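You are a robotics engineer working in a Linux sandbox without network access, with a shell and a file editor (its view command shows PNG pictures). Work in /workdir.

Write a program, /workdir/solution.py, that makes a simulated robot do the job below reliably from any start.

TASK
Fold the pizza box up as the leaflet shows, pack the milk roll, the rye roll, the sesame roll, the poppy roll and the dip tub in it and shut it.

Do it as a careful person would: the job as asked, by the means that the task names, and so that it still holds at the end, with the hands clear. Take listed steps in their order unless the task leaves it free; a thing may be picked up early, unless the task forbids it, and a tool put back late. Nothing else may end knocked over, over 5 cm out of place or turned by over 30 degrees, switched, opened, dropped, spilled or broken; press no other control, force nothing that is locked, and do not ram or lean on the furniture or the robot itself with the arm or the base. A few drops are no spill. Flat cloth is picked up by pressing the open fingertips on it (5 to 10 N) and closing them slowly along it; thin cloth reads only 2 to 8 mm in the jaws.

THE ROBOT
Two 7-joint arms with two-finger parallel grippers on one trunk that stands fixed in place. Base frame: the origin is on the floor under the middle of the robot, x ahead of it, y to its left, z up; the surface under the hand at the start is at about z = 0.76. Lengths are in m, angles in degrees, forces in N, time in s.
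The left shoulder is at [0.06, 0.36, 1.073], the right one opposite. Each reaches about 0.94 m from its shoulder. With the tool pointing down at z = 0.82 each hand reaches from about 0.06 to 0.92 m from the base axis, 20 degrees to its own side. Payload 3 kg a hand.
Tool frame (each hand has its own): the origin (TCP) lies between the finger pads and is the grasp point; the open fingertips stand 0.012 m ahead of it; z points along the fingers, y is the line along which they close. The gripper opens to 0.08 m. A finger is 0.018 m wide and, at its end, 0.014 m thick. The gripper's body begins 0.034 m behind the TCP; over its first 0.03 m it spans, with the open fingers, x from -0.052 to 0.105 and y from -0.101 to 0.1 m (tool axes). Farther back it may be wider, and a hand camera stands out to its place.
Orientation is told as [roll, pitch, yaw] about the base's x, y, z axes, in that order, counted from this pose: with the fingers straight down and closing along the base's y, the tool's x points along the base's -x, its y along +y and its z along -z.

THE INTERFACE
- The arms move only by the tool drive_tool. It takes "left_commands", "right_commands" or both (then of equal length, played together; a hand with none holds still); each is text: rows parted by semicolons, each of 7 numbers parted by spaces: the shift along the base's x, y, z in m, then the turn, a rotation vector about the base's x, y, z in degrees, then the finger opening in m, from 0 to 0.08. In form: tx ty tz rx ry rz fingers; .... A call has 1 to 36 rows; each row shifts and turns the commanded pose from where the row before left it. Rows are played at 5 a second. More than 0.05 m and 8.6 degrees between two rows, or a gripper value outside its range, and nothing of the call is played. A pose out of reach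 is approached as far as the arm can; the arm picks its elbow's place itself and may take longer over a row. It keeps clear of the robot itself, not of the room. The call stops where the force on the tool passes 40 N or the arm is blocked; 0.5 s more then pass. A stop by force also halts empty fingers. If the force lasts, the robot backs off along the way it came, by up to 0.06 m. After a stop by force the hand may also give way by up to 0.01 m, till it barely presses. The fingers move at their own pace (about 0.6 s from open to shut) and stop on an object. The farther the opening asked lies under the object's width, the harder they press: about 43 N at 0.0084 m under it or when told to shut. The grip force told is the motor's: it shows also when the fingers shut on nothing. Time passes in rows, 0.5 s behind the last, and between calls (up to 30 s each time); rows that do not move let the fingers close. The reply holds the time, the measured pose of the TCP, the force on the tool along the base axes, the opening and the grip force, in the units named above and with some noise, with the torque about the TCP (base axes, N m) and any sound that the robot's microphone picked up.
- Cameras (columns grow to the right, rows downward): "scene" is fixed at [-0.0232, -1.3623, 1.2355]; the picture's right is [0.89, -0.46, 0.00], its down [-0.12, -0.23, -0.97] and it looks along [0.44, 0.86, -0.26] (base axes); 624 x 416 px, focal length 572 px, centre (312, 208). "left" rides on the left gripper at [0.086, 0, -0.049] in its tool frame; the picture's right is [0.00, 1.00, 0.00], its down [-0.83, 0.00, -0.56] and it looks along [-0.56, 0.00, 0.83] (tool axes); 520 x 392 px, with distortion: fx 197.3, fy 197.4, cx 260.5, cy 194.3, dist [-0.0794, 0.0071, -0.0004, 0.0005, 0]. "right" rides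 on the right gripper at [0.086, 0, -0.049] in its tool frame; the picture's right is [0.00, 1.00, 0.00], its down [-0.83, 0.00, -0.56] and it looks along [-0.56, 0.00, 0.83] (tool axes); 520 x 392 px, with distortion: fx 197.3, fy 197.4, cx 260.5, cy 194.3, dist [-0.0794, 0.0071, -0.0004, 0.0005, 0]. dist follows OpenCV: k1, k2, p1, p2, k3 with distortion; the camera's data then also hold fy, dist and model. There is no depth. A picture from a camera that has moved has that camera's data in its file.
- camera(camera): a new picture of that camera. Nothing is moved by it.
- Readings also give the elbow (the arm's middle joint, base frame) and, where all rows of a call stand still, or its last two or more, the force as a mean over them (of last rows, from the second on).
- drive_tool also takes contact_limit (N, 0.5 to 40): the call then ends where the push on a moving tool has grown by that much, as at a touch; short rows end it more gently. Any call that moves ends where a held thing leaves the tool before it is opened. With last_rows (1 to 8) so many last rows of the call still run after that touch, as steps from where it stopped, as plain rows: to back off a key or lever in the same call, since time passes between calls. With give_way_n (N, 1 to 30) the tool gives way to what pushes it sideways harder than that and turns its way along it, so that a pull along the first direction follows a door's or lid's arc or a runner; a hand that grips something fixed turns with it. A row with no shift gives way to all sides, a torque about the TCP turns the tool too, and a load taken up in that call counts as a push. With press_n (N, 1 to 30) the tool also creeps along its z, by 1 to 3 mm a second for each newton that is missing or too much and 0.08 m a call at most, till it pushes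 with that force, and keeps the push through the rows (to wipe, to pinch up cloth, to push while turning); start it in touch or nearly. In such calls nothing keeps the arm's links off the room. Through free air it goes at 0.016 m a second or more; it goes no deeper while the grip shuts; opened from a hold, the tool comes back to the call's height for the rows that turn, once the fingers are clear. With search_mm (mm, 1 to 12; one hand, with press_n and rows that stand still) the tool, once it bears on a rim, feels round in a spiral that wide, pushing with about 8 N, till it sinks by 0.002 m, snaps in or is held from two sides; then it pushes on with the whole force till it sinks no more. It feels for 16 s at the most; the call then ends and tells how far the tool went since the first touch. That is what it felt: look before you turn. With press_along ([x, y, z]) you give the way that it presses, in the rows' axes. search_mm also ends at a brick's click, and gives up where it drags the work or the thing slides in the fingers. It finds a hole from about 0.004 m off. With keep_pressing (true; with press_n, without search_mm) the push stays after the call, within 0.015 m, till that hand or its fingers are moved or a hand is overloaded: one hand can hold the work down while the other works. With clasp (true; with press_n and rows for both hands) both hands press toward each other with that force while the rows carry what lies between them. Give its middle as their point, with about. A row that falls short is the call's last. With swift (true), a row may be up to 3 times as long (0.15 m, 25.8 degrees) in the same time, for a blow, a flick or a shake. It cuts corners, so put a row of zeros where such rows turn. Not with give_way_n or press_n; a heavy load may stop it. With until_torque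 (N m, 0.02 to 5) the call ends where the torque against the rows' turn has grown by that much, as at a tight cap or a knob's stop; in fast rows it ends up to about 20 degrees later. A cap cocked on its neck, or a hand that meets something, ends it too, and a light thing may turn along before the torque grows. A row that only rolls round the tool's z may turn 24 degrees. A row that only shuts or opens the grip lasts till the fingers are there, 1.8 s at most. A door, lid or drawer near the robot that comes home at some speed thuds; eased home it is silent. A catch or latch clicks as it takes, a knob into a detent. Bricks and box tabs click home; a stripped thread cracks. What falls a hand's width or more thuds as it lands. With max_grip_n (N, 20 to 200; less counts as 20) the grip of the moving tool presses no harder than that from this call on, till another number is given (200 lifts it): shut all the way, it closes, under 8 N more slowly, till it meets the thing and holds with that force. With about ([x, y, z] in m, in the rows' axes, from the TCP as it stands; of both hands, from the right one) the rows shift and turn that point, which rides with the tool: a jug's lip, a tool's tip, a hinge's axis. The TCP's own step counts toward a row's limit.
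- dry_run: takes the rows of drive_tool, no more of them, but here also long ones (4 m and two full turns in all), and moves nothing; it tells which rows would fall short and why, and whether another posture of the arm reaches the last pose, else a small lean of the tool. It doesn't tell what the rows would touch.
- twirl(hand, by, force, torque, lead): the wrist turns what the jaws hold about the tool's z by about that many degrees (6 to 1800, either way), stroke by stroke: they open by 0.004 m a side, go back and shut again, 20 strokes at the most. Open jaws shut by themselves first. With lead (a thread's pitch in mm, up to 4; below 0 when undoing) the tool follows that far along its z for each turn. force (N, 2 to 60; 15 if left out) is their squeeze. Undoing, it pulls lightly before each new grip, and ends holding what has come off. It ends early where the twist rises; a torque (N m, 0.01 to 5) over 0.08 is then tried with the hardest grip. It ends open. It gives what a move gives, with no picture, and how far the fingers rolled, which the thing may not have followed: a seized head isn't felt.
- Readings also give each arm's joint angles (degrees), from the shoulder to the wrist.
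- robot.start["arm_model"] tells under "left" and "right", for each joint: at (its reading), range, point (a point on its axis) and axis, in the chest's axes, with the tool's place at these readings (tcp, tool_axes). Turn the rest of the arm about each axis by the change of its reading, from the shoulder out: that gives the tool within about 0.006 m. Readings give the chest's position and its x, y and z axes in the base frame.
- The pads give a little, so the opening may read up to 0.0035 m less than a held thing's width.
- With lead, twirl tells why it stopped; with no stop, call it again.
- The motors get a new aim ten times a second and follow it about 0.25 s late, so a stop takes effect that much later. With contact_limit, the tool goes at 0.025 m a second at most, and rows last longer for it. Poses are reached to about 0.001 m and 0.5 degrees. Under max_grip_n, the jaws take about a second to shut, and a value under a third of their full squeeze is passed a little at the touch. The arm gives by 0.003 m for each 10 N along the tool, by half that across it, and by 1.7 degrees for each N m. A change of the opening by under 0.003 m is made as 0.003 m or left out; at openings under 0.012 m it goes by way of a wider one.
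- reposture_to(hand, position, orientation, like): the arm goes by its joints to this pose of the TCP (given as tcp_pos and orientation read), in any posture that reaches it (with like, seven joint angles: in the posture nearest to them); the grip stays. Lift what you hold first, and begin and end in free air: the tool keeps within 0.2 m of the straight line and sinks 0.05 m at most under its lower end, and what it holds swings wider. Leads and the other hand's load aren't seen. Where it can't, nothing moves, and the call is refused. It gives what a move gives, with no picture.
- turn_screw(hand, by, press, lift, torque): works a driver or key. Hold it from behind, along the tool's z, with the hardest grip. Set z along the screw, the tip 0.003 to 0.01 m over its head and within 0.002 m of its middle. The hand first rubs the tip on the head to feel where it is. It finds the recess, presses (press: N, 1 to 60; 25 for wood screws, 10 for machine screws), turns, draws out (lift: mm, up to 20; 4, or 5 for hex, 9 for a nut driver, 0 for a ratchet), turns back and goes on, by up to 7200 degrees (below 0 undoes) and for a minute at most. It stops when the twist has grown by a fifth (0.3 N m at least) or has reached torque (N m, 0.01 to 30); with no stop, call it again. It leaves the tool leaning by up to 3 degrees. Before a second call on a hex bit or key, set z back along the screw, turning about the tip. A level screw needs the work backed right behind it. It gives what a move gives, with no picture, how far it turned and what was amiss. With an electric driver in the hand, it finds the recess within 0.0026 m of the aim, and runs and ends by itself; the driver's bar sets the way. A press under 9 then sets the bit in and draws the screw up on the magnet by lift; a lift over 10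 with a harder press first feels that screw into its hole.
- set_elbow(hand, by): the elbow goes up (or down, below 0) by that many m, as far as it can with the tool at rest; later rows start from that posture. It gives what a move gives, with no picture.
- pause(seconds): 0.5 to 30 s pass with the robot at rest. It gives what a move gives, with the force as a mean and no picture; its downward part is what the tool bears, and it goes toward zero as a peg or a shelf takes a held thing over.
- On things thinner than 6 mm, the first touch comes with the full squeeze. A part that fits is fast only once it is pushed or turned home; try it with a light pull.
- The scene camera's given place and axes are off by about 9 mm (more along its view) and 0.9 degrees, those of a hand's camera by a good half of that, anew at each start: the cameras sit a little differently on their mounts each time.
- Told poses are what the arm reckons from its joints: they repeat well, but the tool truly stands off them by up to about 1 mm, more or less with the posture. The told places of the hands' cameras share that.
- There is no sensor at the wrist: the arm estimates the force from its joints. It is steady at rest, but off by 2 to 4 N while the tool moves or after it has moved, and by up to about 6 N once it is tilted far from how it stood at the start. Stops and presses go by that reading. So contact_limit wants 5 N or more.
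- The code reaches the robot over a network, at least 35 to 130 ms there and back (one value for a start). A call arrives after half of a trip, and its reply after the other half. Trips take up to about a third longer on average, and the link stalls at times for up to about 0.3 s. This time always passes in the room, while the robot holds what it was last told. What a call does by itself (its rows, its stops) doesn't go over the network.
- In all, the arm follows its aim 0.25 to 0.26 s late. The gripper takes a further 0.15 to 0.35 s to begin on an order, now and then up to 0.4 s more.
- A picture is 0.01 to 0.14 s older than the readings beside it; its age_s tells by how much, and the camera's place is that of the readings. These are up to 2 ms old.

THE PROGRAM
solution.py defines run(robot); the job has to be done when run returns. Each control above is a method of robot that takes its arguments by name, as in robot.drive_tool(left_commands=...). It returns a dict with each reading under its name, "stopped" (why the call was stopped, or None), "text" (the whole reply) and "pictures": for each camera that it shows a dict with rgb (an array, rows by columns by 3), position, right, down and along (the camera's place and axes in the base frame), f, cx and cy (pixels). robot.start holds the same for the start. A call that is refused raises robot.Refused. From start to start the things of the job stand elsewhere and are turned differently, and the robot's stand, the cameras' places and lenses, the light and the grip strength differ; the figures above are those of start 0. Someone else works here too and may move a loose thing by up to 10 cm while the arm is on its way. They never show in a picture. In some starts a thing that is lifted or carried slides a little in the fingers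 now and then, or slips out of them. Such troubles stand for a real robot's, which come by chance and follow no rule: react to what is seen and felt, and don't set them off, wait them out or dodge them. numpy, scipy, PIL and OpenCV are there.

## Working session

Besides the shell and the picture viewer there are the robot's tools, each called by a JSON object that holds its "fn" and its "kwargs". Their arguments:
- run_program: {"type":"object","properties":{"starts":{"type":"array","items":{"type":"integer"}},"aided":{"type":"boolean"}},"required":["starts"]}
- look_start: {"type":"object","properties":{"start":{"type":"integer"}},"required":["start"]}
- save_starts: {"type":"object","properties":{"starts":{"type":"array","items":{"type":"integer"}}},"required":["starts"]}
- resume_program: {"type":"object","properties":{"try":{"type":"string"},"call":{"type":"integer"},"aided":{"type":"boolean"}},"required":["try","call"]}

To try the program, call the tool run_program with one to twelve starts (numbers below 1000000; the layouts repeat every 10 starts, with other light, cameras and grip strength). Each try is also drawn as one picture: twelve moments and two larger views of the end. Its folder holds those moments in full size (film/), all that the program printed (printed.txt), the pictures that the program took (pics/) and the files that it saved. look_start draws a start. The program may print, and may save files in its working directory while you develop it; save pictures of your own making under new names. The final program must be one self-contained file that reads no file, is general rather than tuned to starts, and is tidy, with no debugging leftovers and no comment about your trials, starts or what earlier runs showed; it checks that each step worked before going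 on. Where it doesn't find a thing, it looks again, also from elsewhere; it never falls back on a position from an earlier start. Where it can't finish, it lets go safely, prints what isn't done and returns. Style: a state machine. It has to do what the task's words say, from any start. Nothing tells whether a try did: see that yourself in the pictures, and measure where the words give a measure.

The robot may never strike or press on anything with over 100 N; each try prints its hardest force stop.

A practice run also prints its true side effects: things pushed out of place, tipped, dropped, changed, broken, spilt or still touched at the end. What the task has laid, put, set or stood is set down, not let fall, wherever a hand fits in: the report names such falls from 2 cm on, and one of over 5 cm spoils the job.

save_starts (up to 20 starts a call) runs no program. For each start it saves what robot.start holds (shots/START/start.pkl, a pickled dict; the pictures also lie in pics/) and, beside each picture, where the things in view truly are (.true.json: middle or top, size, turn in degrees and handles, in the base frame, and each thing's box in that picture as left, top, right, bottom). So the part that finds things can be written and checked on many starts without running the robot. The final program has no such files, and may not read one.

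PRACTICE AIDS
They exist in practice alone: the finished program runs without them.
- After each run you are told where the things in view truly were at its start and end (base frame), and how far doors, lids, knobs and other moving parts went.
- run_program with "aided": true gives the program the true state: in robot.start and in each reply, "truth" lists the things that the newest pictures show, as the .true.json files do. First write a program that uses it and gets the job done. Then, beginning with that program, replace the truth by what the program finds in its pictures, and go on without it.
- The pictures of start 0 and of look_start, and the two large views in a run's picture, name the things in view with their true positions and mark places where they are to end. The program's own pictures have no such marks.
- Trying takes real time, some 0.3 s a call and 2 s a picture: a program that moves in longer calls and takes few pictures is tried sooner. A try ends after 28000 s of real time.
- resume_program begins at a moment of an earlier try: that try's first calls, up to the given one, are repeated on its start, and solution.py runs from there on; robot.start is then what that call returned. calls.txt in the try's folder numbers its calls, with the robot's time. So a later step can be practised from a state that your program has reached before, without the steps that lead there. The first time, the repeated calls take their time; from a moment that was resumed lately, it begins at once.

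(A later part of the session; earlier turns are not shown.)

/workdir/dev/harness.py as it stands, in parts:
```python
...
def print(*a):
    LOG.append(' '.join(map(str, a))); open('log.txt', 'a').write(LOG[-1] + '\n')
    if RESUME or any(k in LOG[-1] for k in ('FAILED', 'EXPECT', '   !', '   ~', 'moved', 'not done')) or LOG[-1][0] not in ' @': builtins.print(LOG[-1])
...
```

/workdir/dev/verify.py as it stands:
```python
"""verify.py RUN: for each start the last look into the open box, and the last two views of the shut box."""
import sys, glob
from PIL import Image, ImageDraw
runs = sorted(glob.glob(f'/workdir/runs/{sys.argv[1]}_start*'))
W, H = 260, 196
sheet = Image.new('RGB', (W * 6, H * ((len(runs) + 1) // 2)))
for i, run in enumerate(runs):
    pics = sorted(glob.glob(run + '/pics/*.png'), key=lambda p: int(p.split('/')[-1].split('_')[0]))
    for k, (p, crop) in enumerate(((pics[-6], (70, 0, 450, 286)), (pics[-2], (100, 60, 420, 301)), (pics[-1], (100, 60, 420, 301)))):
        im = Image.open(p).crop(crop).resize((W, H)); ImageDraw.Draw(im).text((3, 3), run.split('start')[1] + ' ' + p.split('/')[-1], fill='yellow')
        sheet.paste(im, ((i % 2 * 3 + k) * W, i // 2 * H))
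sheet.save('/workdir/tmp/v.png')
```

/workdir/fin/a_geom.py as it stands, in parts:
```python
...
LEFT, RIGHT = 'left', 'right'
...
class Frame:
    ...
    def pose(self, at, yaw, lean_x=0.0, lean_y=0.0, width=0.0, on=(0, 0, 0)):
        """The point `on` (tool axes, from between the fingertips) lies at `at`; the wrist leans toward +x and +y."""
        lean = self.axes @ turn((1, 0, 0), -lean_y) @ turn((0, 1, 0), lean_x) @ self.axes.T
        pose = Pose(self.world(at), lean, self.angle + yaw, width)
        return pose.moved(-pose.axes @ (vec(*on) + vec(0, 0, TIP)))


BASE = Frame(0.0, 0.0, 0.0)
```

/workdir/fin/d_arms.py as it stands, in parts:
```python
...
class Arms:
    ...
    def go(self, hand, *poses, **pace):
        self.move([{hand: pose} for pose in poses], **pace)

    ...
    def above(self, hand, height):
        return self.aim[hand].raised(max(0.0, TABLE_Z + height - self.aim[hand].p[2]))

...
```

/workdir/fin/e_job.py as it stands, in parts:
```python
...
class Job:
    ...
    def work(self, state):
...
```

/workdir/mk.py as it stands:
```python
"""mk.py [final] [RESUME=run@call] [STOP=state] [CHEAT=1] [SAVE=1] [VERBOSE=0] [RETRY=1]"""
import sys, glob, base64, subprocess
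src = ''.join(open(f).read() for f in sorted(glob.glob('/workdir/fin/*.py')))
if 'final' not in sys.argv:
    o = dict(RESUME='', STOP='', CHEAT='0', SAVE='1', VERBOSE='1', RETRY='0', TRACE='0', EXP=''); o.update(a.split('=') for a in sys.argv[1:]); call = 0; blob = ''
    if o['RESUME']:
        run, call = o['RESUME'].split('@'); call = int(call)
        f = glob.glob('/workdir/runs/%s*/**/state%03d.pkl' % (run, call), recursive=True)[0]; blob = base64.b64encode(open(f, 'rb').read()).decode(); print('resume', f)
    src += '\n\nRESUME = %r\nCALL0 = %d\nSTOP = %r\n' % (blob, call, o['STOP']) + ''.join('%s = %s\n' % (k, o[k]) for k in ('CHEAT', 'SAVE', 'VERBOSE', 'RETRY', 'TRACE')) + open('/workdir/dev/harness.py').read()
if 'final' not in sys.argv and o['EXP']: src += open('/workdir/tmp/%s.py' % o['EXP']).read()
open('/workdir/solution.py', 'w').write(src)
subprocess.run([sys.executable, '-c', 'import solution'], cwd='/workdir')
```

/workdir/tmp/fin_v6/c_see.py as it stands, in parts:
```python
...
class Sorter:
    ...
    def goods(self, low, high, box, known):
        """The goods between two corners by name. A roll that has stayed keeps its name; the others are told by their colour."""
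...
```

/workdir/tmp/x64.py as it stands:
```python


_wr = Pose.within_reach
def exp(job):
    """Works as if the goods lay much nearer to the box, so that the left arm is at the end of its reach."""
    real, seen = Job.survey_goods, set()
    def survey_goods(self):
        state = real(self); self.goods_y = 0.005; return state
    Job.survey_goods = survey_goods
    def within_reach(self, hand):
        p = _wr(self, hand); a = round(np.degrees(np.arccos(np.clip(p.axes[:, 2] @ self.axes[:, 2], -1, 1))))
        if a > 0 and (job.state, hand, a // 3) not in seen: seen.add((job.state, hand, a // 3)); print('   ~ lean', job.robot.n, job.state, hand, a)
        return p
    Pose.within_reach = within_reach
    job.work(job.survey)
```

{"fn": "run_program", "kwargs": {"starts": [4025,4029], "aided": true}}

```text
start 4025: the program ran to its end; ended at 845 s after 452 calls; force stops 0; side effects: none; picture: runs/140_start4025/film.png
truly, at the start (base frame, m): pizza box middle [0.717, -0.247, 0.761], turned -176.0 degrees; milk roll middle [0.582, 0.175, 0.782], turned -87.0 degrees; pizza box inside top [0.717, -0.249, 0.763], turned -176.0 degrees; rye roll middle [0.587, 0.091, 0.781], turned -62.0 degrees; sesame roll middle [0.668, 0.18, 0.781], turned -37.0 degrees; poppy roll middle [0.672, 0.096, 0.781], turned -12.0 degrees; dip tub middle [0.775, 0.09, 0.773], turned -90.0 degrees; bread board middle [0.627, 0.136, 0.764], turned -87.0 degrees; pizza box right side middle [0.599, -0.256, 0.761], turned to 0.0 degrees (shut 90.0, open 0.0); pizza box right front ear middle [0.59, -0.134, 0.761], turned to -0.0 degrees (shut 90.0, open 0.0); pizza box right back ear middle [0.608, -0.378, 0.761], turned to 0.0 degrees (shut 90.0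, open 0.0); pizza box leaflet middle [0.93, 0.21, 0.893], turned -75.0 degrees; pizza box front wall middle [0.707, -0.124, 0.761], turned to -0.0 degrees (shut 90.0, open 0.0); pizza box back wall middle [0.726, -0.37, 0.761], turned to -0.0 degrees (shut 90.0, open 0.0); pizza box wall top middle [0.705, -0.094, 0.761], turned to -0.0 degrees (shut 90.0, open 0.0)
truly, at the end (base frame, m): pizza box wall top middle [0.581, -0.073, 0.815], turned to 87.6 degrees (shut 90.0, open 0.0); pizza box lid middle [0.58, -0.173, 0.813], turned to 93.0 degrees (shut 90.0, open 0.0); pizza box lid flap middle [0.581, -0.081, 0.79], turned to 86.8 degrees (shut 90.0, open 0.0); pizza box inner wall middle [0.581, -0.076, 0.789], turned to 91.6 degrees (shut 90.0, open 0.0); pizza box front wall middle [0.581, -0.069, 0.788], turned to 89.5 degrees (shut 90.0, open 0.0); pizza box right lid wing middle [0.494, -0.169, 0.792], turned to 91.8 degrees (shut 90.0, open 0.0); pizza box right side middle [0.489, -0.165, 0.788], turned to 89.8 degrees (shut 90.0, open 0.0); pizza box left side middle [0.672, -0.167, 0.788], turned to 90.0 degrees (shut 90.0, open 0.0); pizza box back wall middle [0.579, -0.264, 0.788], turned to 87.7 degrees (shut 90.0, open 0.0); bread board middle [0.627, 0.136, 0.764], turned -87.0 degrees
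truly, parts that move: pizza box right side turns from 90 (shut) to 0 (open) degrees: 0 at the start, 0 to 155.1 on the way, 89.8 at the end; pizza box right front ear turns from 90 (shut) to 0 (open) degrees: -0 at the start, -51.5 to 162.1 on the way, 89.6 at the end; pizza box right back ear turns from 90 (shut) to 0 (open) degrees: 0 at the start, -59.1 to 163.1 on the way, 89.5 at the end; pizza box front wall turns from 90 (shut) to 0 (open) degrees: -0 at the start, -0.2 to 90.5 on the way, 89.5 at the end; pizza box back wall turns from 90 (shut) to 0 (open) degrees: -0 at the start, -0.1 to 90.5 on the way, 87.7 at the end; pizza box wall top turns from 90 (shut) to 0 (open) degrees: -0 at the start, -0 to 97.1 on the way, 87.6 at the end; pizza box inner wall turns from 90 (shut) to 0 (open) degrees: -0 at the start, -0 to 110.4 on the way, 91.6 at the end; pizza box right lid wing turns from 90 (shut) to 0 (open) degrees: 0 at the start, 0 to 172 on the way, 91.8 at the end
   ~ lean 141 front_ears left 5
   ~ lean 141 front_ears left 6
   ~ lean 142 front_ears left 2
   ~ lean 154 square_sides left 8
   ~ lean 154 square_sides left 9
   ~ lean 155 square_sides left 5
   ! refused 258 turn_back reposture_to left it found no way there; nothing moved [[45.6, 15.8, -4.9, 113.1, 1.5, 51.5, -50.0], [-16.7, -7.7, 20.1, 143.2, 3.4, 44.2, -89.4]]
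   ~ lean 325 stow left 1

start 4029: the program ran to its end; ended at 855 s after 460 calls; force stops 0; side effects: none; picture: runs/140_start4029/film.png
truly, at the start (base frame, m): pizza box middle [0.676, -0.15, 0.761], turned -165.0 degrees; milk roll middle [0.584, 0.204, 0.782], turned -92.0 degrees; pizza box inside top [0.676, -0.152, 0.763], turned -165.0 degrees; rye roll middle [0.581, 0.12, 0.781], turned -67.0 degrees; sesame roll middle [0.67, 0.201, 0.781], turned -42.0 degrees; poppy roll middle [0.667, 0.117, 0.781], turned -17.0 degrees; dip tub middle [0.766, 0.132, 0.773], turned -91.0 degrees; bread board middle [0.626, 0.161, 0.764], turned -92.0 degrees; pizza box right side middle [0.562, -0.182, 0.761], turned to 0.0 degrees (shut 90.0, open 0.0); pizza box back wall middle [0.709, -0.269, 0.761], turned to -0.0 degrees (shut 90.0, open 0.0); pizza box left side middle [0.79, -0.119, 0.761], turned to 0.0 degrees (shut 90.0, open 0.0); pizza box front wall middle [0.643, -0.031, 0.761], turned to -0.0 degrees (shut 90.0, open 0.0); pizza box right back ear middle [0.595, -0.3, 0.761], turned to 0.0 degrees (shut 90.0, open 0.0); pizza box wall top middle [0.635, -0.002, 0.761], turned to -0.0 degrees (shut 90.0, open 0.0); pizza box left back ear middle [0.822, -0.237, 0.761], turned to 0.0 degrees (shut 90.0, open 0.0); pizza box right front ear middle [0.529, -0.063, 0.761], turned to -0.0 degrees (shut 90.0, open 0.0)
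truly, at the end (base frame, m): pizza box middle [0.583, -0.167, 0.761], turned -180.0 degrees; pizza box wall top middle [0.583, -0.074, 0.815], turned to 87.9 degrees (shut 90.0, open 0.0); pizza box lid middle [0.583, -0.175, 0.814], turned to 92.9 degrees (shut 90.0, open 0.0); pizza box lid flap middle [0.583, -0.082, 0.791], turned to 86.9 degrees (shut 90.0, open 0.0); pizza box inner wall middle [0.583, -0.078, 0.789], turned to 91.3 degrees (shut 90.0, open 0.0); pizza box front wall middle [0.583, -0.071, 0.788], turned to 89.5 degrees (shut 90.0, open 0.0); pizza box left lid wing middle [0.67, -0.171, 0.793], turned to 91.1 degrees (shut 90.0, open 0.0); pizza box right side middle [0.491, -0.168, 0.788], turned to 89.9 degrees (shut 90.0, open 0.0); pizza box left side middle [0.675, -0.167, 0.788], turned to 89.8 degrees (shut 90.0, open 0.0); pizza box back wall middle [0.583, -0.265, 0.788], turned to 87.6 degrees (shut 90.0, open 0.0); bread board middle [0.626, 0.161, 0.764], turned -92.0 degrees
truly, parts that move: pizza box right side turns from 90 (shut) to 0 (open) degrees: 0 at the start, 0 to 155.3 on the way, 89.9 at the end; pizza box back wall turns from 90 (shut) to 0 (open) degrees: -0 at the start, -1.3 to 90.5 on the way, 87.6 at the end; pizza box left side turns from 90 (shut) to 0 (open) degrees: 0 at the start, -0.1 to 156.4 on the way, 89.8 at the end; pizza box front wall turns from 90 (shut) to 0 (open) degrees: -0 at the start, -0.1 to 90.5 on the way, 89.5 at the end; pizza box right back ear turns from 90 (shut) to 0 (open) degrees: 0 at the start, -59.9 to 162.1 on the way, 89.5 at the end; pizza box wall top turns from 90 (shut) to 0 (open) degrees: -0 at the start, -0.1 to 97.3 on the way, 87.9 at the end; pizza box left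 back ear turns from 90 (shut) to 0 (open) degrees: 0 at the start, -54.8 to 163.3 on the way, 89.5 at the end; pizza box right front ear turns from 90 (shut) to 0 (open) degrees: -0 at the start, -53.2 to 161.3 on the way, 89.6 at the end
   ~ lean 146 front_ears left 5
   ~ lean 146 front_ears left 7
   ~ lean 147 front_ears left 2
   ~ lean 159 square_sides left 8
   ~ lean 159 square_sides left 9
   ~ lean 160 square_sides left 5
   ~ lean 334 stow left 2
```

```bash
cd /workdir && sed -e 's/self.goods_y = 0.005; //' -e 's/^_wr = Pose.within_reach/ARM_LENGTH -= 0.04; PACK_REACH -= 0.04; PUSH_REACH -= 0.04\n_wr = Pose.within_reach/' -e 's#a // 3#a // 5#g' tmp/x64.py > tmp/x65.py && python mk.py EXP=x65 RETRY=1 SAVE=0 VERBOSE=0
```

```text
(no output)
```

{"fn": "run_program", "kwargs": {"starts": [4035,4039], "aided": true}}

```text
start 4035: the program ran to its end; ended at 901 s after 460 calls; force stops 0; side effects: none; picture: runs/141_start4035/film.png
truly, at the start (base frame, m): pizza box middle [0.717, -0.247, 0.761], turned -176.0 degrees; milk roll middle [0.582, 0.175, 0.782], turned -87.0 degrees; pizza box inside top [0.717, -0.249, 0.763], turned -176.0 degrees; rye roll middle [0.587, 0.091, 0.781], turned -62.0 degrees; sesame roll middle [0.668, 0.18, 0.781], turned -37.0 degrees; poppy roll middle [0.672, 0.096, 0.781], turned -12.0 degrees; dip tub middle [0.775, 0.09, 0.773], turned -90.0 degrees; pizza box right back ear middle [0.608, -0.378, 0.761], turned to 0.0 degrees (shut 90.0, open 0.0); pizza box right side middle [0.599, -0.256, 0.761], turned to 0.0 degrees (shut 90.0, open 0.0); pizza box back wall middle [0.726, -0.37, 0.761], turned to -0.0 degrees (shut 90.0, open 0.0); pizza box right lid wing middle [0.627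, -0.499, 0.761], turned to 0.0 degrees (shut 90.0, open 0.0); pizza box right front ear middle [0.59, -0.134, 0.761], turned to -0.0 degrees (shut 90.0, open 0.0); pizza box lid middle [0.734, -0.488, 0.761], turned to 0.0 degrees (shut 90.0, open 0.0); bread board middle [0.627, 0.136, 0.764], turned -87.0 degrees; pizza box front wall middle [0.707, -0.124, 0.761], turned to -0.0 degrees (shut 90.0, open 0.0); pizza box left back ear middle [0.843, -0.361, 0.761], turned to 0.0 degrees (shut 90.0, open 0.0)
truly, at the end (base frame, m): pizza box wall top middle [0.581, -0.011, 0.815], turned to 88.5 degrees (shut 90.0, open 0.0); pizza box lid middle [0.58, -0.111, 0.813], turned to 93.4 degrees (shut 90.0, open 0.0); pizza box lid flap middle [0.581, -0.019, 0.789], turned to 86.4 degrees (shut 90.0, open 0.0); pizza box inner wall middle [0.581, -0.015, 0.789], turned to 90.7 degrees (shut 90.0, open 0.0); pizza box front wall middle [0.581, -0.007, 0.788], turned to 89.5 degrees (shut 90.0, open 0.0); pizza box right lid wing middle [0.494, -0.107, 0.792], turned to 92.2 degrees (shut 90.0, open 0.0); pizza box right side middle [0.489, -0.103, 0.788], turned to 89.8 degrees (shut 90.0, open 0.0); pizza box left lid wing middle [0.667, -0.109, 0.792], turned to 91.8 degrees (shut 90.0, open 0.0); pizza box left side middle [0.672, -0.105, 0.788], turned to 89.7 degrees (shut 90.0, open 0.0); pizza box back wall middle [0.579, -0.202, 0.788], turned to 87.7 degrees (shut 90.0, open 0.0); bread board middle [0.627, 0.136, 0.764], turned -87.0 degrees
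truly, parts that move: pizza box right back ear turns from 90 (shut) to 0 (open) degrees: 0 at the start, -60.3 to 161.8 on the way, 89.5 at the end; pizza box right side turns from 90 (shut) to 0 (open) degrees: 0 at the start, 0 to 155.4 on the way, 89.8 at the end; pizza box back wall turns from 90 (shut) to 0 (open) degrees: -0 at the start, -1.1 to 90.5 on the way, 87.7 at the end; pizza box right lid wing turns from 90 (shut) to 0 (open) degrees: 0 at the start, -0.1 to 172 on the way, 92.2 at the end; pizza box right front ear turns from 90 (shut) to 0 (open) degrees: -0 at the start, -53 to 161.1 on the way, 89.6 at the end; pizza box lid turns from 90 (shut) to 0 (open) degrees: 0 at the start, -2.3 to 93.4 on the way, 93.4 at the end; pizza box front wall turns from 90 (shut) to 0 (open) degrees: -0 at the start, -0.5 to 90.5 on the way, 89.5 at the end; pizza box left back ear turns from 90 (shut) to 0 (open) degrees: 0 at the start, -54.9 to 162.3 on the way, 89.5 at the end
   ~ lean 17 place_blank right 2
   ~ lean 138 front_ears left 2
   ~ lean 151 square_sides left 5
   ~ lean 152 square_sides left 1
   ~ lean 203 back_wall right 1
   ~ lean 203 back_wall right 5
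   ~ lean 411 grasp left 2

start 4039: the program ran to its end; ended at 889 s after 467 calls; force stops 0; side effects: none; picture: runs/141_start4039/film.png
truly, at the start (base frame, m): pizza box middle [0.676, -0.15, 0.761], turned -165.0 degrees; milk roll middle [0.584, 0.204, 0.782], turned -92.0 degrees; pizza box inside top [0.676, -0.152, 0.763], turned -165.0 degrees; rye roll middle [0.581, 0.12, 0.781], turned -67.0 degrees; sesame roll middle [0.67, 0.201, 0.781], turned -42.0 degrees; poppy roll middle [0.667, 0.117, 0.781], turned -17.0 degrees; dip tub middle [0.766, 0.132, 0.773], turned -91.0 degrees; pizza box back wall middle [0.709, -0.269, 0.761], turned to -0.0 degrees (shut 90.0, open 0.0); pizza box right side middle [0.562, -0.182, 0.761], turned to 0.0 degrees (shut 90.0, open 0.0); pizza box right back ear middle [0.595, -0.3, 0.761], turned to 0.0 degrees (shut 90.0, open 0.0); pizza box left side middle [0.79, -0.119, 0.761], turned to 0.0 degrees (shut 90.0, open 0.0); pizza box left back ear middle [0.822, -0.237, 0.761], turned to 0.0 degrees (shut 90.0, open 0.0); pizza box front wall middle [0.643, -0.031, 0.761], turned to -0.0 degrees (shut 90.0, open 0.0); bread board middle [0.626, 0.161, 0.764], turned -92.0 degrees; pizza box lid middle [0.74, -0.383, 0.761], turned to 0.0 degrees (shut 90.0, open 0.0); pizza box right front ear middle [0.529, -0.063, 0.761], turned to -0.0 degrees (shut 90.0, open 0.0)
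truly, at the end (base frame, m): pizza box wall top middle [0.583, -0.012, 0.815], turned to 88.5 degrees (shut 90.0, open 0.0); pizza box lid middle [0.583, -0.113, 0.811], turned to 94.3 degrees (shut 90.0, open 0.0); pizza box inner wall middle [0.583, -0.016, 0.789], turned to 91.3 degrees (shut 90.0, open 0.0); pizza box lid flap middle [0.583, -0.02, 0.786], turned to 84.8 degrees (shut 90.0, open 0.0); pizza box front wall middle [0.583, -0.009, 0.788], turned to 89.5 degrees (shut 90.0, open 0.0); pizza box right side middle [0.492, -0.106, 0.788], turned to 89.8 degrees (shut 90.0, open 0.0); pizza box left side middle [0.675, -0.106, 0.788], turned to 89.6 degrees (shut 90.0, open 0.0); pizza box back wall middle [0.584, -0.203, 0.788], turned to 87.8 degrees (shut 90.0, open 0.0); bread board middle [0.626, 0.161, 0.764], turned -92.0 degrees
truly, parts that move: pizza box back wall turns from 90 (shut) to 0 (open) degrees: -0 at the start, -1.3 to 90.5 on the way, 87.8 at the end; pizza box right side turns from 90 (shut) to 0 (open) degrees: 0 at the start, 0 to 155.3 on the way, 89.8 at the end; pizza box right back ear turns from 90 (shut) to 0 (open) degrees: 0 at the start, -60 to 163.2 on the way, 89.5 at the end; pizza box left side turns from 90 (shut) to 0 (open) degrees: 0 at the start, -0.1 to 156.5 on the way, 89.6 at the end; pizza box left back ear turns from 90 (shut) to 0 (open) degrees: 0 at the start, -55 to 161.9 on the way, 89.5 at the end; pizza box front wall turns from 90 (shut) to 0 (open) degrees: -0 at the start, -0.5 to 90.5 on the way, 89.5 at the end; pizza box lid turns from 90 (shut) to 0 (open) degrees: 0 at the start, -2 to 94.3 on the way, 94.3 at the end; pizza box right front ear turns from 90 (shut) to 0 (open) degrees: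 -0 at the start, -52.5 to 162.5 on the way, 89.6 at the end
   ~ lean 91 far_side right 3
   ~ lean 218 back_wall right 2
   ~ lean 218 back_wall right 5
   ~ lean 342 stow left 1
```

```bash
cd /workdir && grep -n "@.* stow\|@.* find_good" runs/140_start4025/log.txt | tr '\n' ' '; grep -n "class Good" -A175 fin/c_see.py
```

```text
44:@273 find_good 50:@293 stow 53:@301 find_good 59:@321 stow 63:@329 find_good 71:@357 stow 74:@365 find_good 82:@393 stow 85:@401 find_good 90:@414 stow 93:@422 find_good 260:class Good(Frame):
261-    """Where a roll or the tub lies, and the height of what it lies on."""
262-
263-    def __init__(self, x, y, angle, floor):
264-        super().__init__(x, y, angle)
265-        self.floor = floor
266-
267-
268-def circle(radius, height=0.0, count=36):
269-    turns = np.arange(count) * 360 / count
270-    return np.column_stack([radius * cos(turns), radius * sin(turns), np.full(count, height)])
271-
272-
273-def cushion():
274-    """Points on a roll: a flattened ball, squarish from above."""
275-    round_, up = np.meshgrid(np.arange(0, 360, 6), np.arange(-80, 81, 10))
276-    wide, tall = ((np.abs(cos(angle)) ** power + np.abs(sin(angle)) ** power) ** (-1 / power)
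277-                  for angle, power in ((round_, 3.3), (up, 2.7)))
278-    radius = 0.0253 * wide * tall * cos(up)
279-    return np.stack([radius * cos(round_), radius * sin(round_), 0.012 + 0.0138 * tall * sin(up)], -1).reshape(-1, 3)
280-
281-
282-class Sorter:
283-    """Finds the goods in a view. A roll is warmer than all that lies round it; the tub has a white label in a red rim."""
284-
285-    def __init__(self, view):
286-        self.view, self.eye = view, view.eye()[0]
287-        self.tint = cv2.GaussianBlur(tints(view.rgb), (0, 0), 0.8)
288-        self.warm = cv2.medianBlur(self.tint[..., 0] + 0.25 * self.tint[..., 2], 5)
289-        self.pale = -self.tint[..., 1]
290-
291-    def colour(self, points):
292-        return np.median(self.view.sample(self.tint, self.view.project(points)[None])[0], 0)
293-
294-    @staticmethod
295-    def contrast(inner, outer, scale, axis=-1):
296-        """How far the level drops outward all round, from -1 to 1. A rise to another roll does not count against it."""
297-        drops = np.tanh((inner - outer) / scale)
298-        return np.where(outer > ROLL_WARMTH, np.maximum(drops, 0), drops).mean(axis)
299-
300-    def fit(self, is_tub, good):
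301-        """The place near a guess where the outline of a roll or of the tub's label follows an edge best, and how well."""
302-        view, eye = self.view, self.eye
303-        level, surface = (self.pale, circle(0.0212, 0.0256, 60)) if is_tub else (self.warm, cushion())
304-        ray = good.world((0, 0, good.floor + 0.015)) - eye
305-        pixel, across = np.linalg.norm(ray) / view.picture['f'], unit(np.cross(ray, (1, 0, 0)))
306-        out = circle(1, count=48)[:, :2] @ np.array([across, np.cross(unit(ray), across)])
307-        for step, swings in ((0.0018, np.arange(0, 90, 15)), (0.0005, np.arange(-12, 13, 4))):
308-            grid, gap, fits = step * np.arange(-4, 5), max(step, 1.4 * pixel), []
309-            shifts = np.stack(np.meshgrid(grid, grid, [0]), -1).reshape(-1, 1, 3)
310-            for angle in good.angle + swings:
311-                points = Frame(good.x, good.y, angle).world(surface + (0, 0, good.floor))
312-                rim = points[((points - eye) @ out.T / ((points - eye) @ ray)[:, None]).argmax(0)]
313-                inner, outer = (view.sample(level, view.project(rim + shifts + side * gap * out)) for side in (-1, 1))
314-                shown = view.shows(rim, 2)
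315-                scores = self.contrast(inner * shown, outer * shown, 0.25)
316-                i = scores.argmax()
317-                fits.append((scores[i], self.contrast(inner[i] * shown, outer[i] * shown, 0.06),
318-                             Good(*(good.origin + shifts[i, 0])[:2], angle, good.floor)))
319-            _, quality, good = max(fits, key=lambda fit: fit[0])
320-        return good, quality
321-
322-    def find(self, is_tub, low, high, box):
323-        """The rolls, or the tubs, between two corners, each with its colour."""
324-        view = self.view
325-        axes = (np.arange(a - 0.036, b + 0.036, PIXEL) for a, b in zip(low, high))
326-        points = np.stack(np.meshgrid(*axes, TABLE_Z + 0.024), -1)[:, :, 0]
327-        plan = view.sample(self.pale if is_tub else self.warm, view.project(points))
328-        inner, outer = (0.012, 0.024) if is_tub else (0.018, 0.036)
329-        merit = self.contrast(np.percentile(around(plan, inner), 25, 0), around(plan, outer), 0.1, 0)
330-        merit *= around(view.shows(points, 2).astype(np.float32), 0.024).mean(0) > 0.8
331-        merit *= (points[..., :2] >= low).all(-1) & (points[..., :2] <= high).all(-1) & (unit(self.eye - points)[..., 2] > 0.55)
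332-        merit = cv2.GaussianBlur(merit, (0, 0), 0.7) + 0.01 * cv2.distanceTransform(np.uint8(merit > 0.75), cv2.DIST_L2, 3)
333-        while merit.max() > 0.75:
334-            point = points.reshape(-1, 3)[merit.argmax()]
335-            merit[np.linalg.norm(points - point, axis=-1) < 0.036] = 0
336-            in_box = box is not None and (np.abs(box.local(point)[:2]) < (HALF_X, HALF_Y)).all()
337-            floor = CARD if in_box else BOARD if self.colour(point + circle(0.036, -0.008))[0] > 0.3 else 0.0
338-            good, quality = self.fit(is_tub, Good(*point[:2], 0, floor))
339-            if quality > 0.6:
340-                yield good, self.colour(good.world(np.vstack([circle(r, floor + 0.022) for r in (0.006, 0.012, 0.017)])))
341-
342-    def goods(self, low, high, box, known):
343-        """The goods between two corners by name. A roll that has stayed keeps its name; the others are told by their colour."""
344-        rolls = list(self.find(False, low, high, box))
345-        costs = np.zeros((len(ROLLS), len(rolls)))
346-        for k, (roll, seen) in enumerate(rolls):
347-            misfits = np.linalg.norm((seen - vec(*ROLLS.values())) / (0.1, 0.04, 0.25), axis=1)
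348-            for i, (name, misfit) in enumerate(zip(ROLLS, misfits)):
349-                if name not in known:
350-                    costs[i, k] = min(misfit - 4, -0.1) if misfits.min() < 4 else 0
351-                elif np.linalg.norm(known[name].origin - roll.origin) < 0.025:
352-                    costs[i, k] = -20 if misfits.min() < 7 else 0
353-                elif (known[name].floor == CARD) == (roll.floor == CARD):
354-                    costs[i, k] = min(misfit - 4, 0)
355-        found = {GOODS[i]: rolls[k][0] for i, k in zip(*linear_sum_assignment(costs)) if costs[i, k] < 0}
356-        found.update([(TUB, tub) for tub, seen in self.find(True, low, high, box) if seen[0] < 0.4][:1])
357-        return found
358-
359-
360-def around(plan, radius):
361-    """For each pixel of a plan, its values on a circle round it."""
362-    shifts = (np.float32([[1, 0, x], [0, 1, y]]) for x, y, _ in circle(radius / PIXEL, count=18))
363-    return np.array([cv2.warpAffine(plan, shift, plan.shape[1::-1]) for shift in shifts])
```

```bash
cd /workdir && cat > tmp/x66.py <<'E'


def exp(job):
    """Lays the held good on its side on the table, as a slip might."""
    arms = job.arms; w = arms.aim[LEFT].width
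    arms.go(LEFT, arms.above(LEFT, 0.1), step=0.015)
    def at(h, lean, width=w): return BASE.pose((job.edge + 0.07, 0.3, h), 90, lean_y=lean, width=width, on=(0, 0, -0.012))
    arms.go(LEFT, at(0.14, 0), at(0.14, 68), step=0.02, swing=4)
    arms.go(LEFT, at(0.034, 68), step=0.01)
    arms.go(LEFT, *[at(0.034, 68, 0.075)] * 4, at(0.14, 68, 0.075), at(0.14, 0, 0.075))
    for c in ('scene', LEFT): job.robot.camera(camera=c)
    t = job.robot.T.get(job.good); print('   injected', t and (t['centre'], t['tilt']))
    job.in_hand = False; del job.goods[job.good]
    job.work(job.find_good)
E
python mk.py EXP=x66 RETRY=1 SAVE=1 VERBOSE=0 RESUME=140_start4025@414 STOP=raise_lid
```

```text
resume /workdir/runs/140_start4025/state414.pkl
```

{"fn": "resume_program", "kwargs": {"try": "140_start4025", "call": 414, "aided": true}}

```text
start 4025: the program ran to its end; ended at 960 s after 138 calls; force stops 0; side effects: none; picture: runs/142_start4025/film.png
truly, at the start (base frame, m): pizza box middle [0.717, -0.247, 0.761], turned -176.0 degrees; milk roll middle [0.582, 0.175, 0.782], turned -87.0 degrees; pizza box inside top [0.717, -0.249, 0.763], turned -176.0 degrees; rye roll middle [0.587, 0.091, 0.781], turned -62.0 degrees; sesame roll middle [0.668, 0.18, 0.781], turned -37.0 degrees; poppy roll middle [0.672, 0.096, 0.781], turned -12.0 degrees; dip tub middle [0.775, 0.09, 0.773], turned -90.0 degrees; bread board middle [0.627, 0.136, 0.764], turned -87.0 degrees; pizza box right side middle [0.599, -0.256, 0.761], turned to 0.0 degrees (shut 90.0, open 0.0); pizza box right front ear middle [0.59, -0.134, 0.761], turned to -0.0 degrees (shut 90.0, open 0.0); pizza box right back ear middle [0.608, -0.378, 0.761], turned to 0.0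 degrees (shut 90.0, open 0.0); pizza box leaflet middle [0.93, 0.21, 0.893], turned -75.0 degrees; pizza box front wall middle [0.707, -0.124, 0.761], turned to -0.0 degrees (shut 90.0, open 0.0); pizza box back wall middle [0.726, -0.37, 0.761], turned to -0.0 degrees (shut 90.0, open 0.0); pizza box wall top middle [0.705, -0.094, 0.761], turned to -0.0 degrees (shut 90.0, open 0.0)
truly, at the end (base frame, m): pizza box middle [0.575, -0.168, 0.761], turned -180.0 degrees; milk roll middle [0.584, 0.175, 0.782], turned -88.0 degrees; pizza box inside top [0.575, -0.169, 0.763], turned -180.0 degrees; rye roll middle [0.604, -0.224, 0.776], turned -92.0 degrees; sesame roll middle [0.63, -0.139, 0.776], turned -4.0 degrees; poppy roll middle [0.547, -0.115, 0.776], turned -91.0 degrees; dip tub middle [0.562, 0.3, 0.784], turned 10.0 degrees; pizza box lid flap middle [0.576, -0.487, 0.876], turned to 49.3 degrees (shut 90.0, open 0.0); pizza box lid middle [0.576, -0.397, 0.819], turned to -1.4 degrees (shut 90.0, open 0.0); pizza box left lid wing middle [0.662, -0.392, 0.84], turned to 91.8 degrees (shut 90.0, open 0.0); pizza box right lid wing middle [0.49, -0.392, 0.84], turned to 91.8 degrees (shut 90.0, open 0.0); pizza box left side middle [0.667, -0.167, 0.788], turned to 90.1 degrees (shut 90.0, open 0.0); pizza box back wall middle [0.576, -0.288, 0.773], turned to 24.4 degrees (shut 90.0, open 0.0); pizza box wall top middle [0.575, -0.074, 0.815], turned to 87.7 degrees (shut 90.0, open 0.0); pizza box left back ear middle [0.638, -0.263, 0.788], turned to 85.6 degrees (shut 90.0, open 0.0); pizza box right back ear middle [0.513, -0.262, 0.788], turned to 87.6 degrees (shut 90.0, open 0.0)
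truly, parts that move: pizza box right side turns from 90 (shut) to 0 (open) degrees: 0 at the start, 0 to 155.1 on the way, 89.9 at the end; pizza box right front ear turns from 90 (shut) to 0 (open) degrees: -0 at the start, -51.5 to 162.1 on the way, 89.6 at the end; pizza box right back ear turns from 90 (shut) to 0 (open) degrees: 0 at the start, -59.1 to 163.1 on the way, 87.6 at the end; pizza box front wall turns from 90 (shut) to 0 (open) degrees: -0 at the start, -0.2 to 90.5 on the way, 89.5 at the end; pizza box back wall turns from 90 (shut) to 0 (open) degrees: -0 at the start, -0.1 to 24.9 on the way, 24.4 at the end; pizza box wall top turns from 90 (shut) to 0 (open) degrees: -0 at the start, -0 to 97.1 on the way, 87.7 at the end; pizza box inner wall turns from 90 (shut) to 0 (open) degrees: -0 at the start, -0 to 110.4 on the way, 91.6 at the end; pizza box right lid wing turns from 90 (shut) to 0 (open) degrees: 0 at the start, 0 to 172 on the way, 91.8 at the end
e arm is stretched; short by 0.02 m and 1.0 degrees)
find_good: out of reach
   look 455 (0.575 -0.168 0.2) err 1.1 1.9 -0.5 232/258 | bw 23/? flap 51/49 wn 92/92 wf 93/92
@455 find_good
   see 458 dip tub None 
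   see 460 dip tub None 
   see 462 dip tub None 
   see 464 dip tub None 
   see 466 dip tub None 
   ! 467 left hand out of reach, approached as far as the arm can: row 5 (row 5: the arm is stretched; short by 0.019 m and 1.0 degrees)
find_good: out of reach
   look 472 (0.575 -0.168 0.2) err 1.1 1.9 -0.4 229/259 | bw 23/? flap 51/49 wn 92/92 wf 93/92
@472 find_good
   see 475 dip tub None 
   see 477 dip tub None 
   see 479 dip tub None 
   see 481 dip tub None 
   see 483 dip tub None 
   ! 484 left hand out of reach, approached as far as the arm can: row 5 (row 5: the arm is stretched; short by 0.018 m and 1.0 degrees)
find_good: out of reach
   look 489 (0.575 -0.168 0.2) err 1.0 1.8 -0.5 239/260 | bw 23/? flap 51/49 wn 92/92 wf 93/92
@489 find_good
   see 492 dip tub None 
   see 494 dip tub None 
   see 496 dip tub None 
   see 498 dip tub None 
   see 500 dip tub None 
   ! 501 left hand out of reach, approached as far as the arm can: row 5 (row 5: the arm is stretched; short by 0.02 m and 1.0 degrees)
find_good: out of reach
   look 506 (0.575 -0.168 0.2) err 1.1 1.9 -0.5 241/258 | bw 23/? flap 51/49 wn 92/92 wf 93/92
@506 find_good
   see 509 dip tub None 
   see 511 dip tub None 
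   see 513 dip tub None 
   see 515 dip tub None 
   see 517 dip tub None 
   ! 518 left hand out of reach, approached as far as the arm can: row 5 (row 5: the arm is stretched; short by 0.019 m and 1.0 degrees)
find_good: out of reach
   look 523 (0.575 -0.168 0.2) err 1.1 2.1 -0.4 232/260 | bw 23/? flap 51/49 wn 92/92 wf 93/92
@523 find_good
   see 526 dip tub None 
   see 528 dip tub None 
   see 530 dip tub None 
   see 532 dip tub None 
   see 534 dip tub None 
   ! 535 left hand out of reach, approached as far as the arm can: row 5 (row 5: the arm is stretched; short by 0.019 m and 1.0 degrees)
find_good: out of reach
   look 540 (0.575 -0.168 0.2) err 1.1 2.1 -0.4 242/259 | bw 23/? flap 51/49 wn 92/92 wf 93/92
@540 find_good
   see 543 dip tub None 
   see 545 dip tub None 
   see 547 dip tub None 
   see 549 dip tub None 
   see 551 dip tub None 
   ! 552 left hand out of reach, approached as far as the arm can: row 5 (row 5: the arm is stretched; short by 0.019 m and 1.0 degrees)
find_good: out of reach
Not done: packing the dip tub, shutting the box
```

```bash
cd /workdir && sed -n 44,54p runs/140_start4025/log.txt | cut -c1-160; python dev/verify.py 140 && cp tmp/v.png tmp/v1.png && python dev/verify.py 141 && python - <<'E'
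from PIL import Image
import glob
a,b=Image.open('/workdir/tmp/v1.png'),Image.open('/workdir/tmp/v.png')
p=sorted(glob.glob('/workdir/runs/142_start4025/pics/*left.png'))
s=Image.new('RGB',(a.width,a.height*2+392)); s.paste(a,(0,0)); s.paste(b,(0,a.height))
print([x.split('/')[-1] for x in p[:8]])
for i,k in enumerate((1,3,5)): s.paste(Image.open(p[k]),(520*i,2*a.height))
s.save('/workdir/tmp/v.png')
E
```

```text
@273 find_good
@274 grasp
   see 276 milk roll [0. 1.] yaw -3 floor 0.008/0.008 
   see 279 milk roll [2. 2.] yaw 1 floor 0.008/0.008 
   feel 50.5 50.0/0.7 50.0/0.3 50.0/0.0 50.0/0.1 50.0/0.5 50.0/0.1 = 0.17
   feel 48.9 47.1/0.7 47.1/0.6 47.1/0.7 47.1/0.5 47.1/0.8 47.1/0.9 = 0.72
@293 stow
@299 grasp
   see 301 milk roll [2. 2.] yaw 2 floor 0.003/0.003 lies [2. 1.] tilt 0
@301 find_good
@302 grasp
['473_left.png', '476_left.png', '478_left.png', '480_left.png', '482_left.png', '484_left.png', '489_left.png', '493_left.png']
```

View /workdir/tmp/v.png

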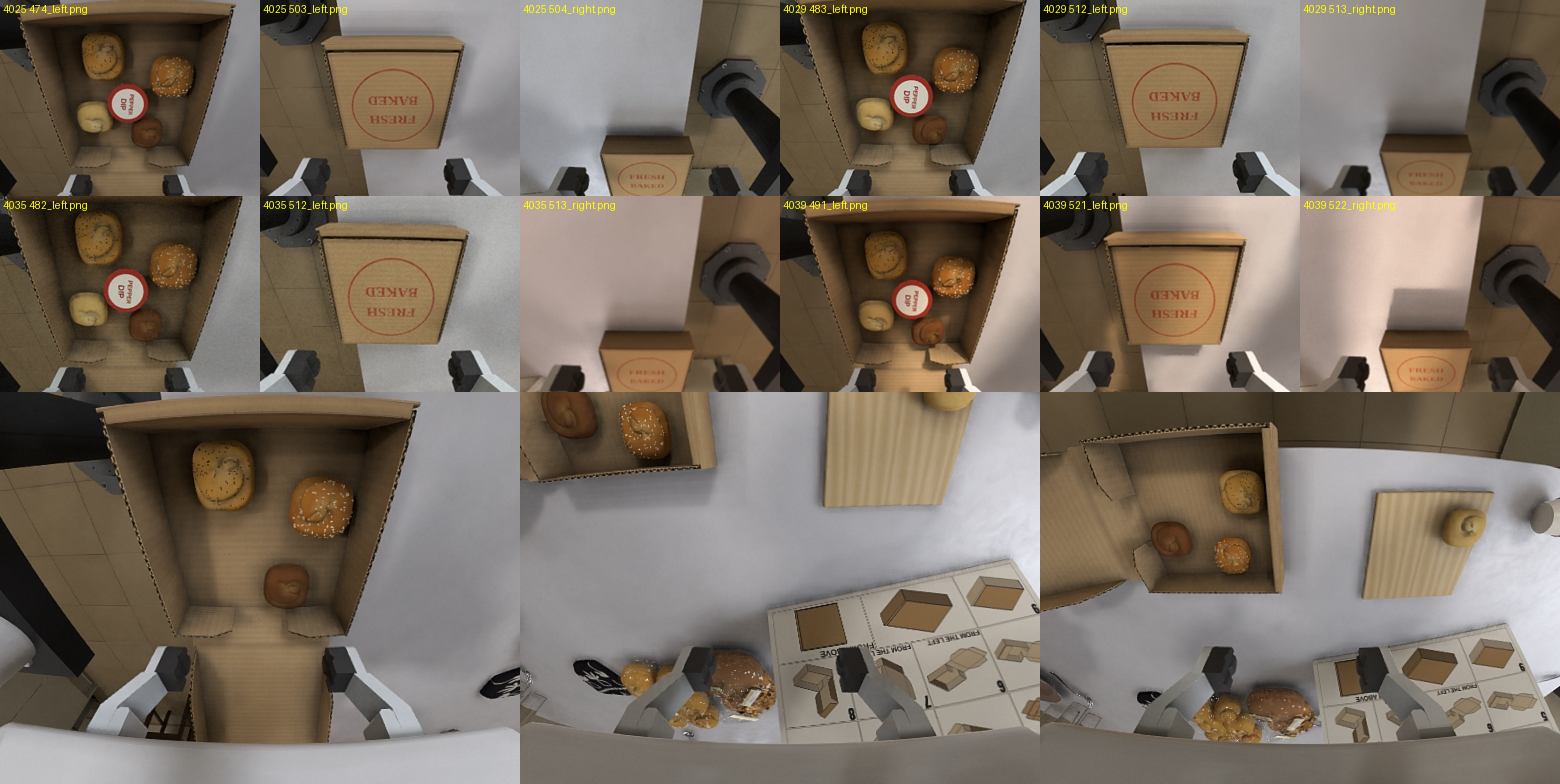

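```bash
cd /workdir && python mk.py final && cp solution.py tmp/solution_v7.py && rm -rf tmp/fin_v7 && cp -r fin tmp/fin_v7 && md5sum solution.py
```

```text
2014563a06cf442bc3611391e1128d6f  solution.py
```

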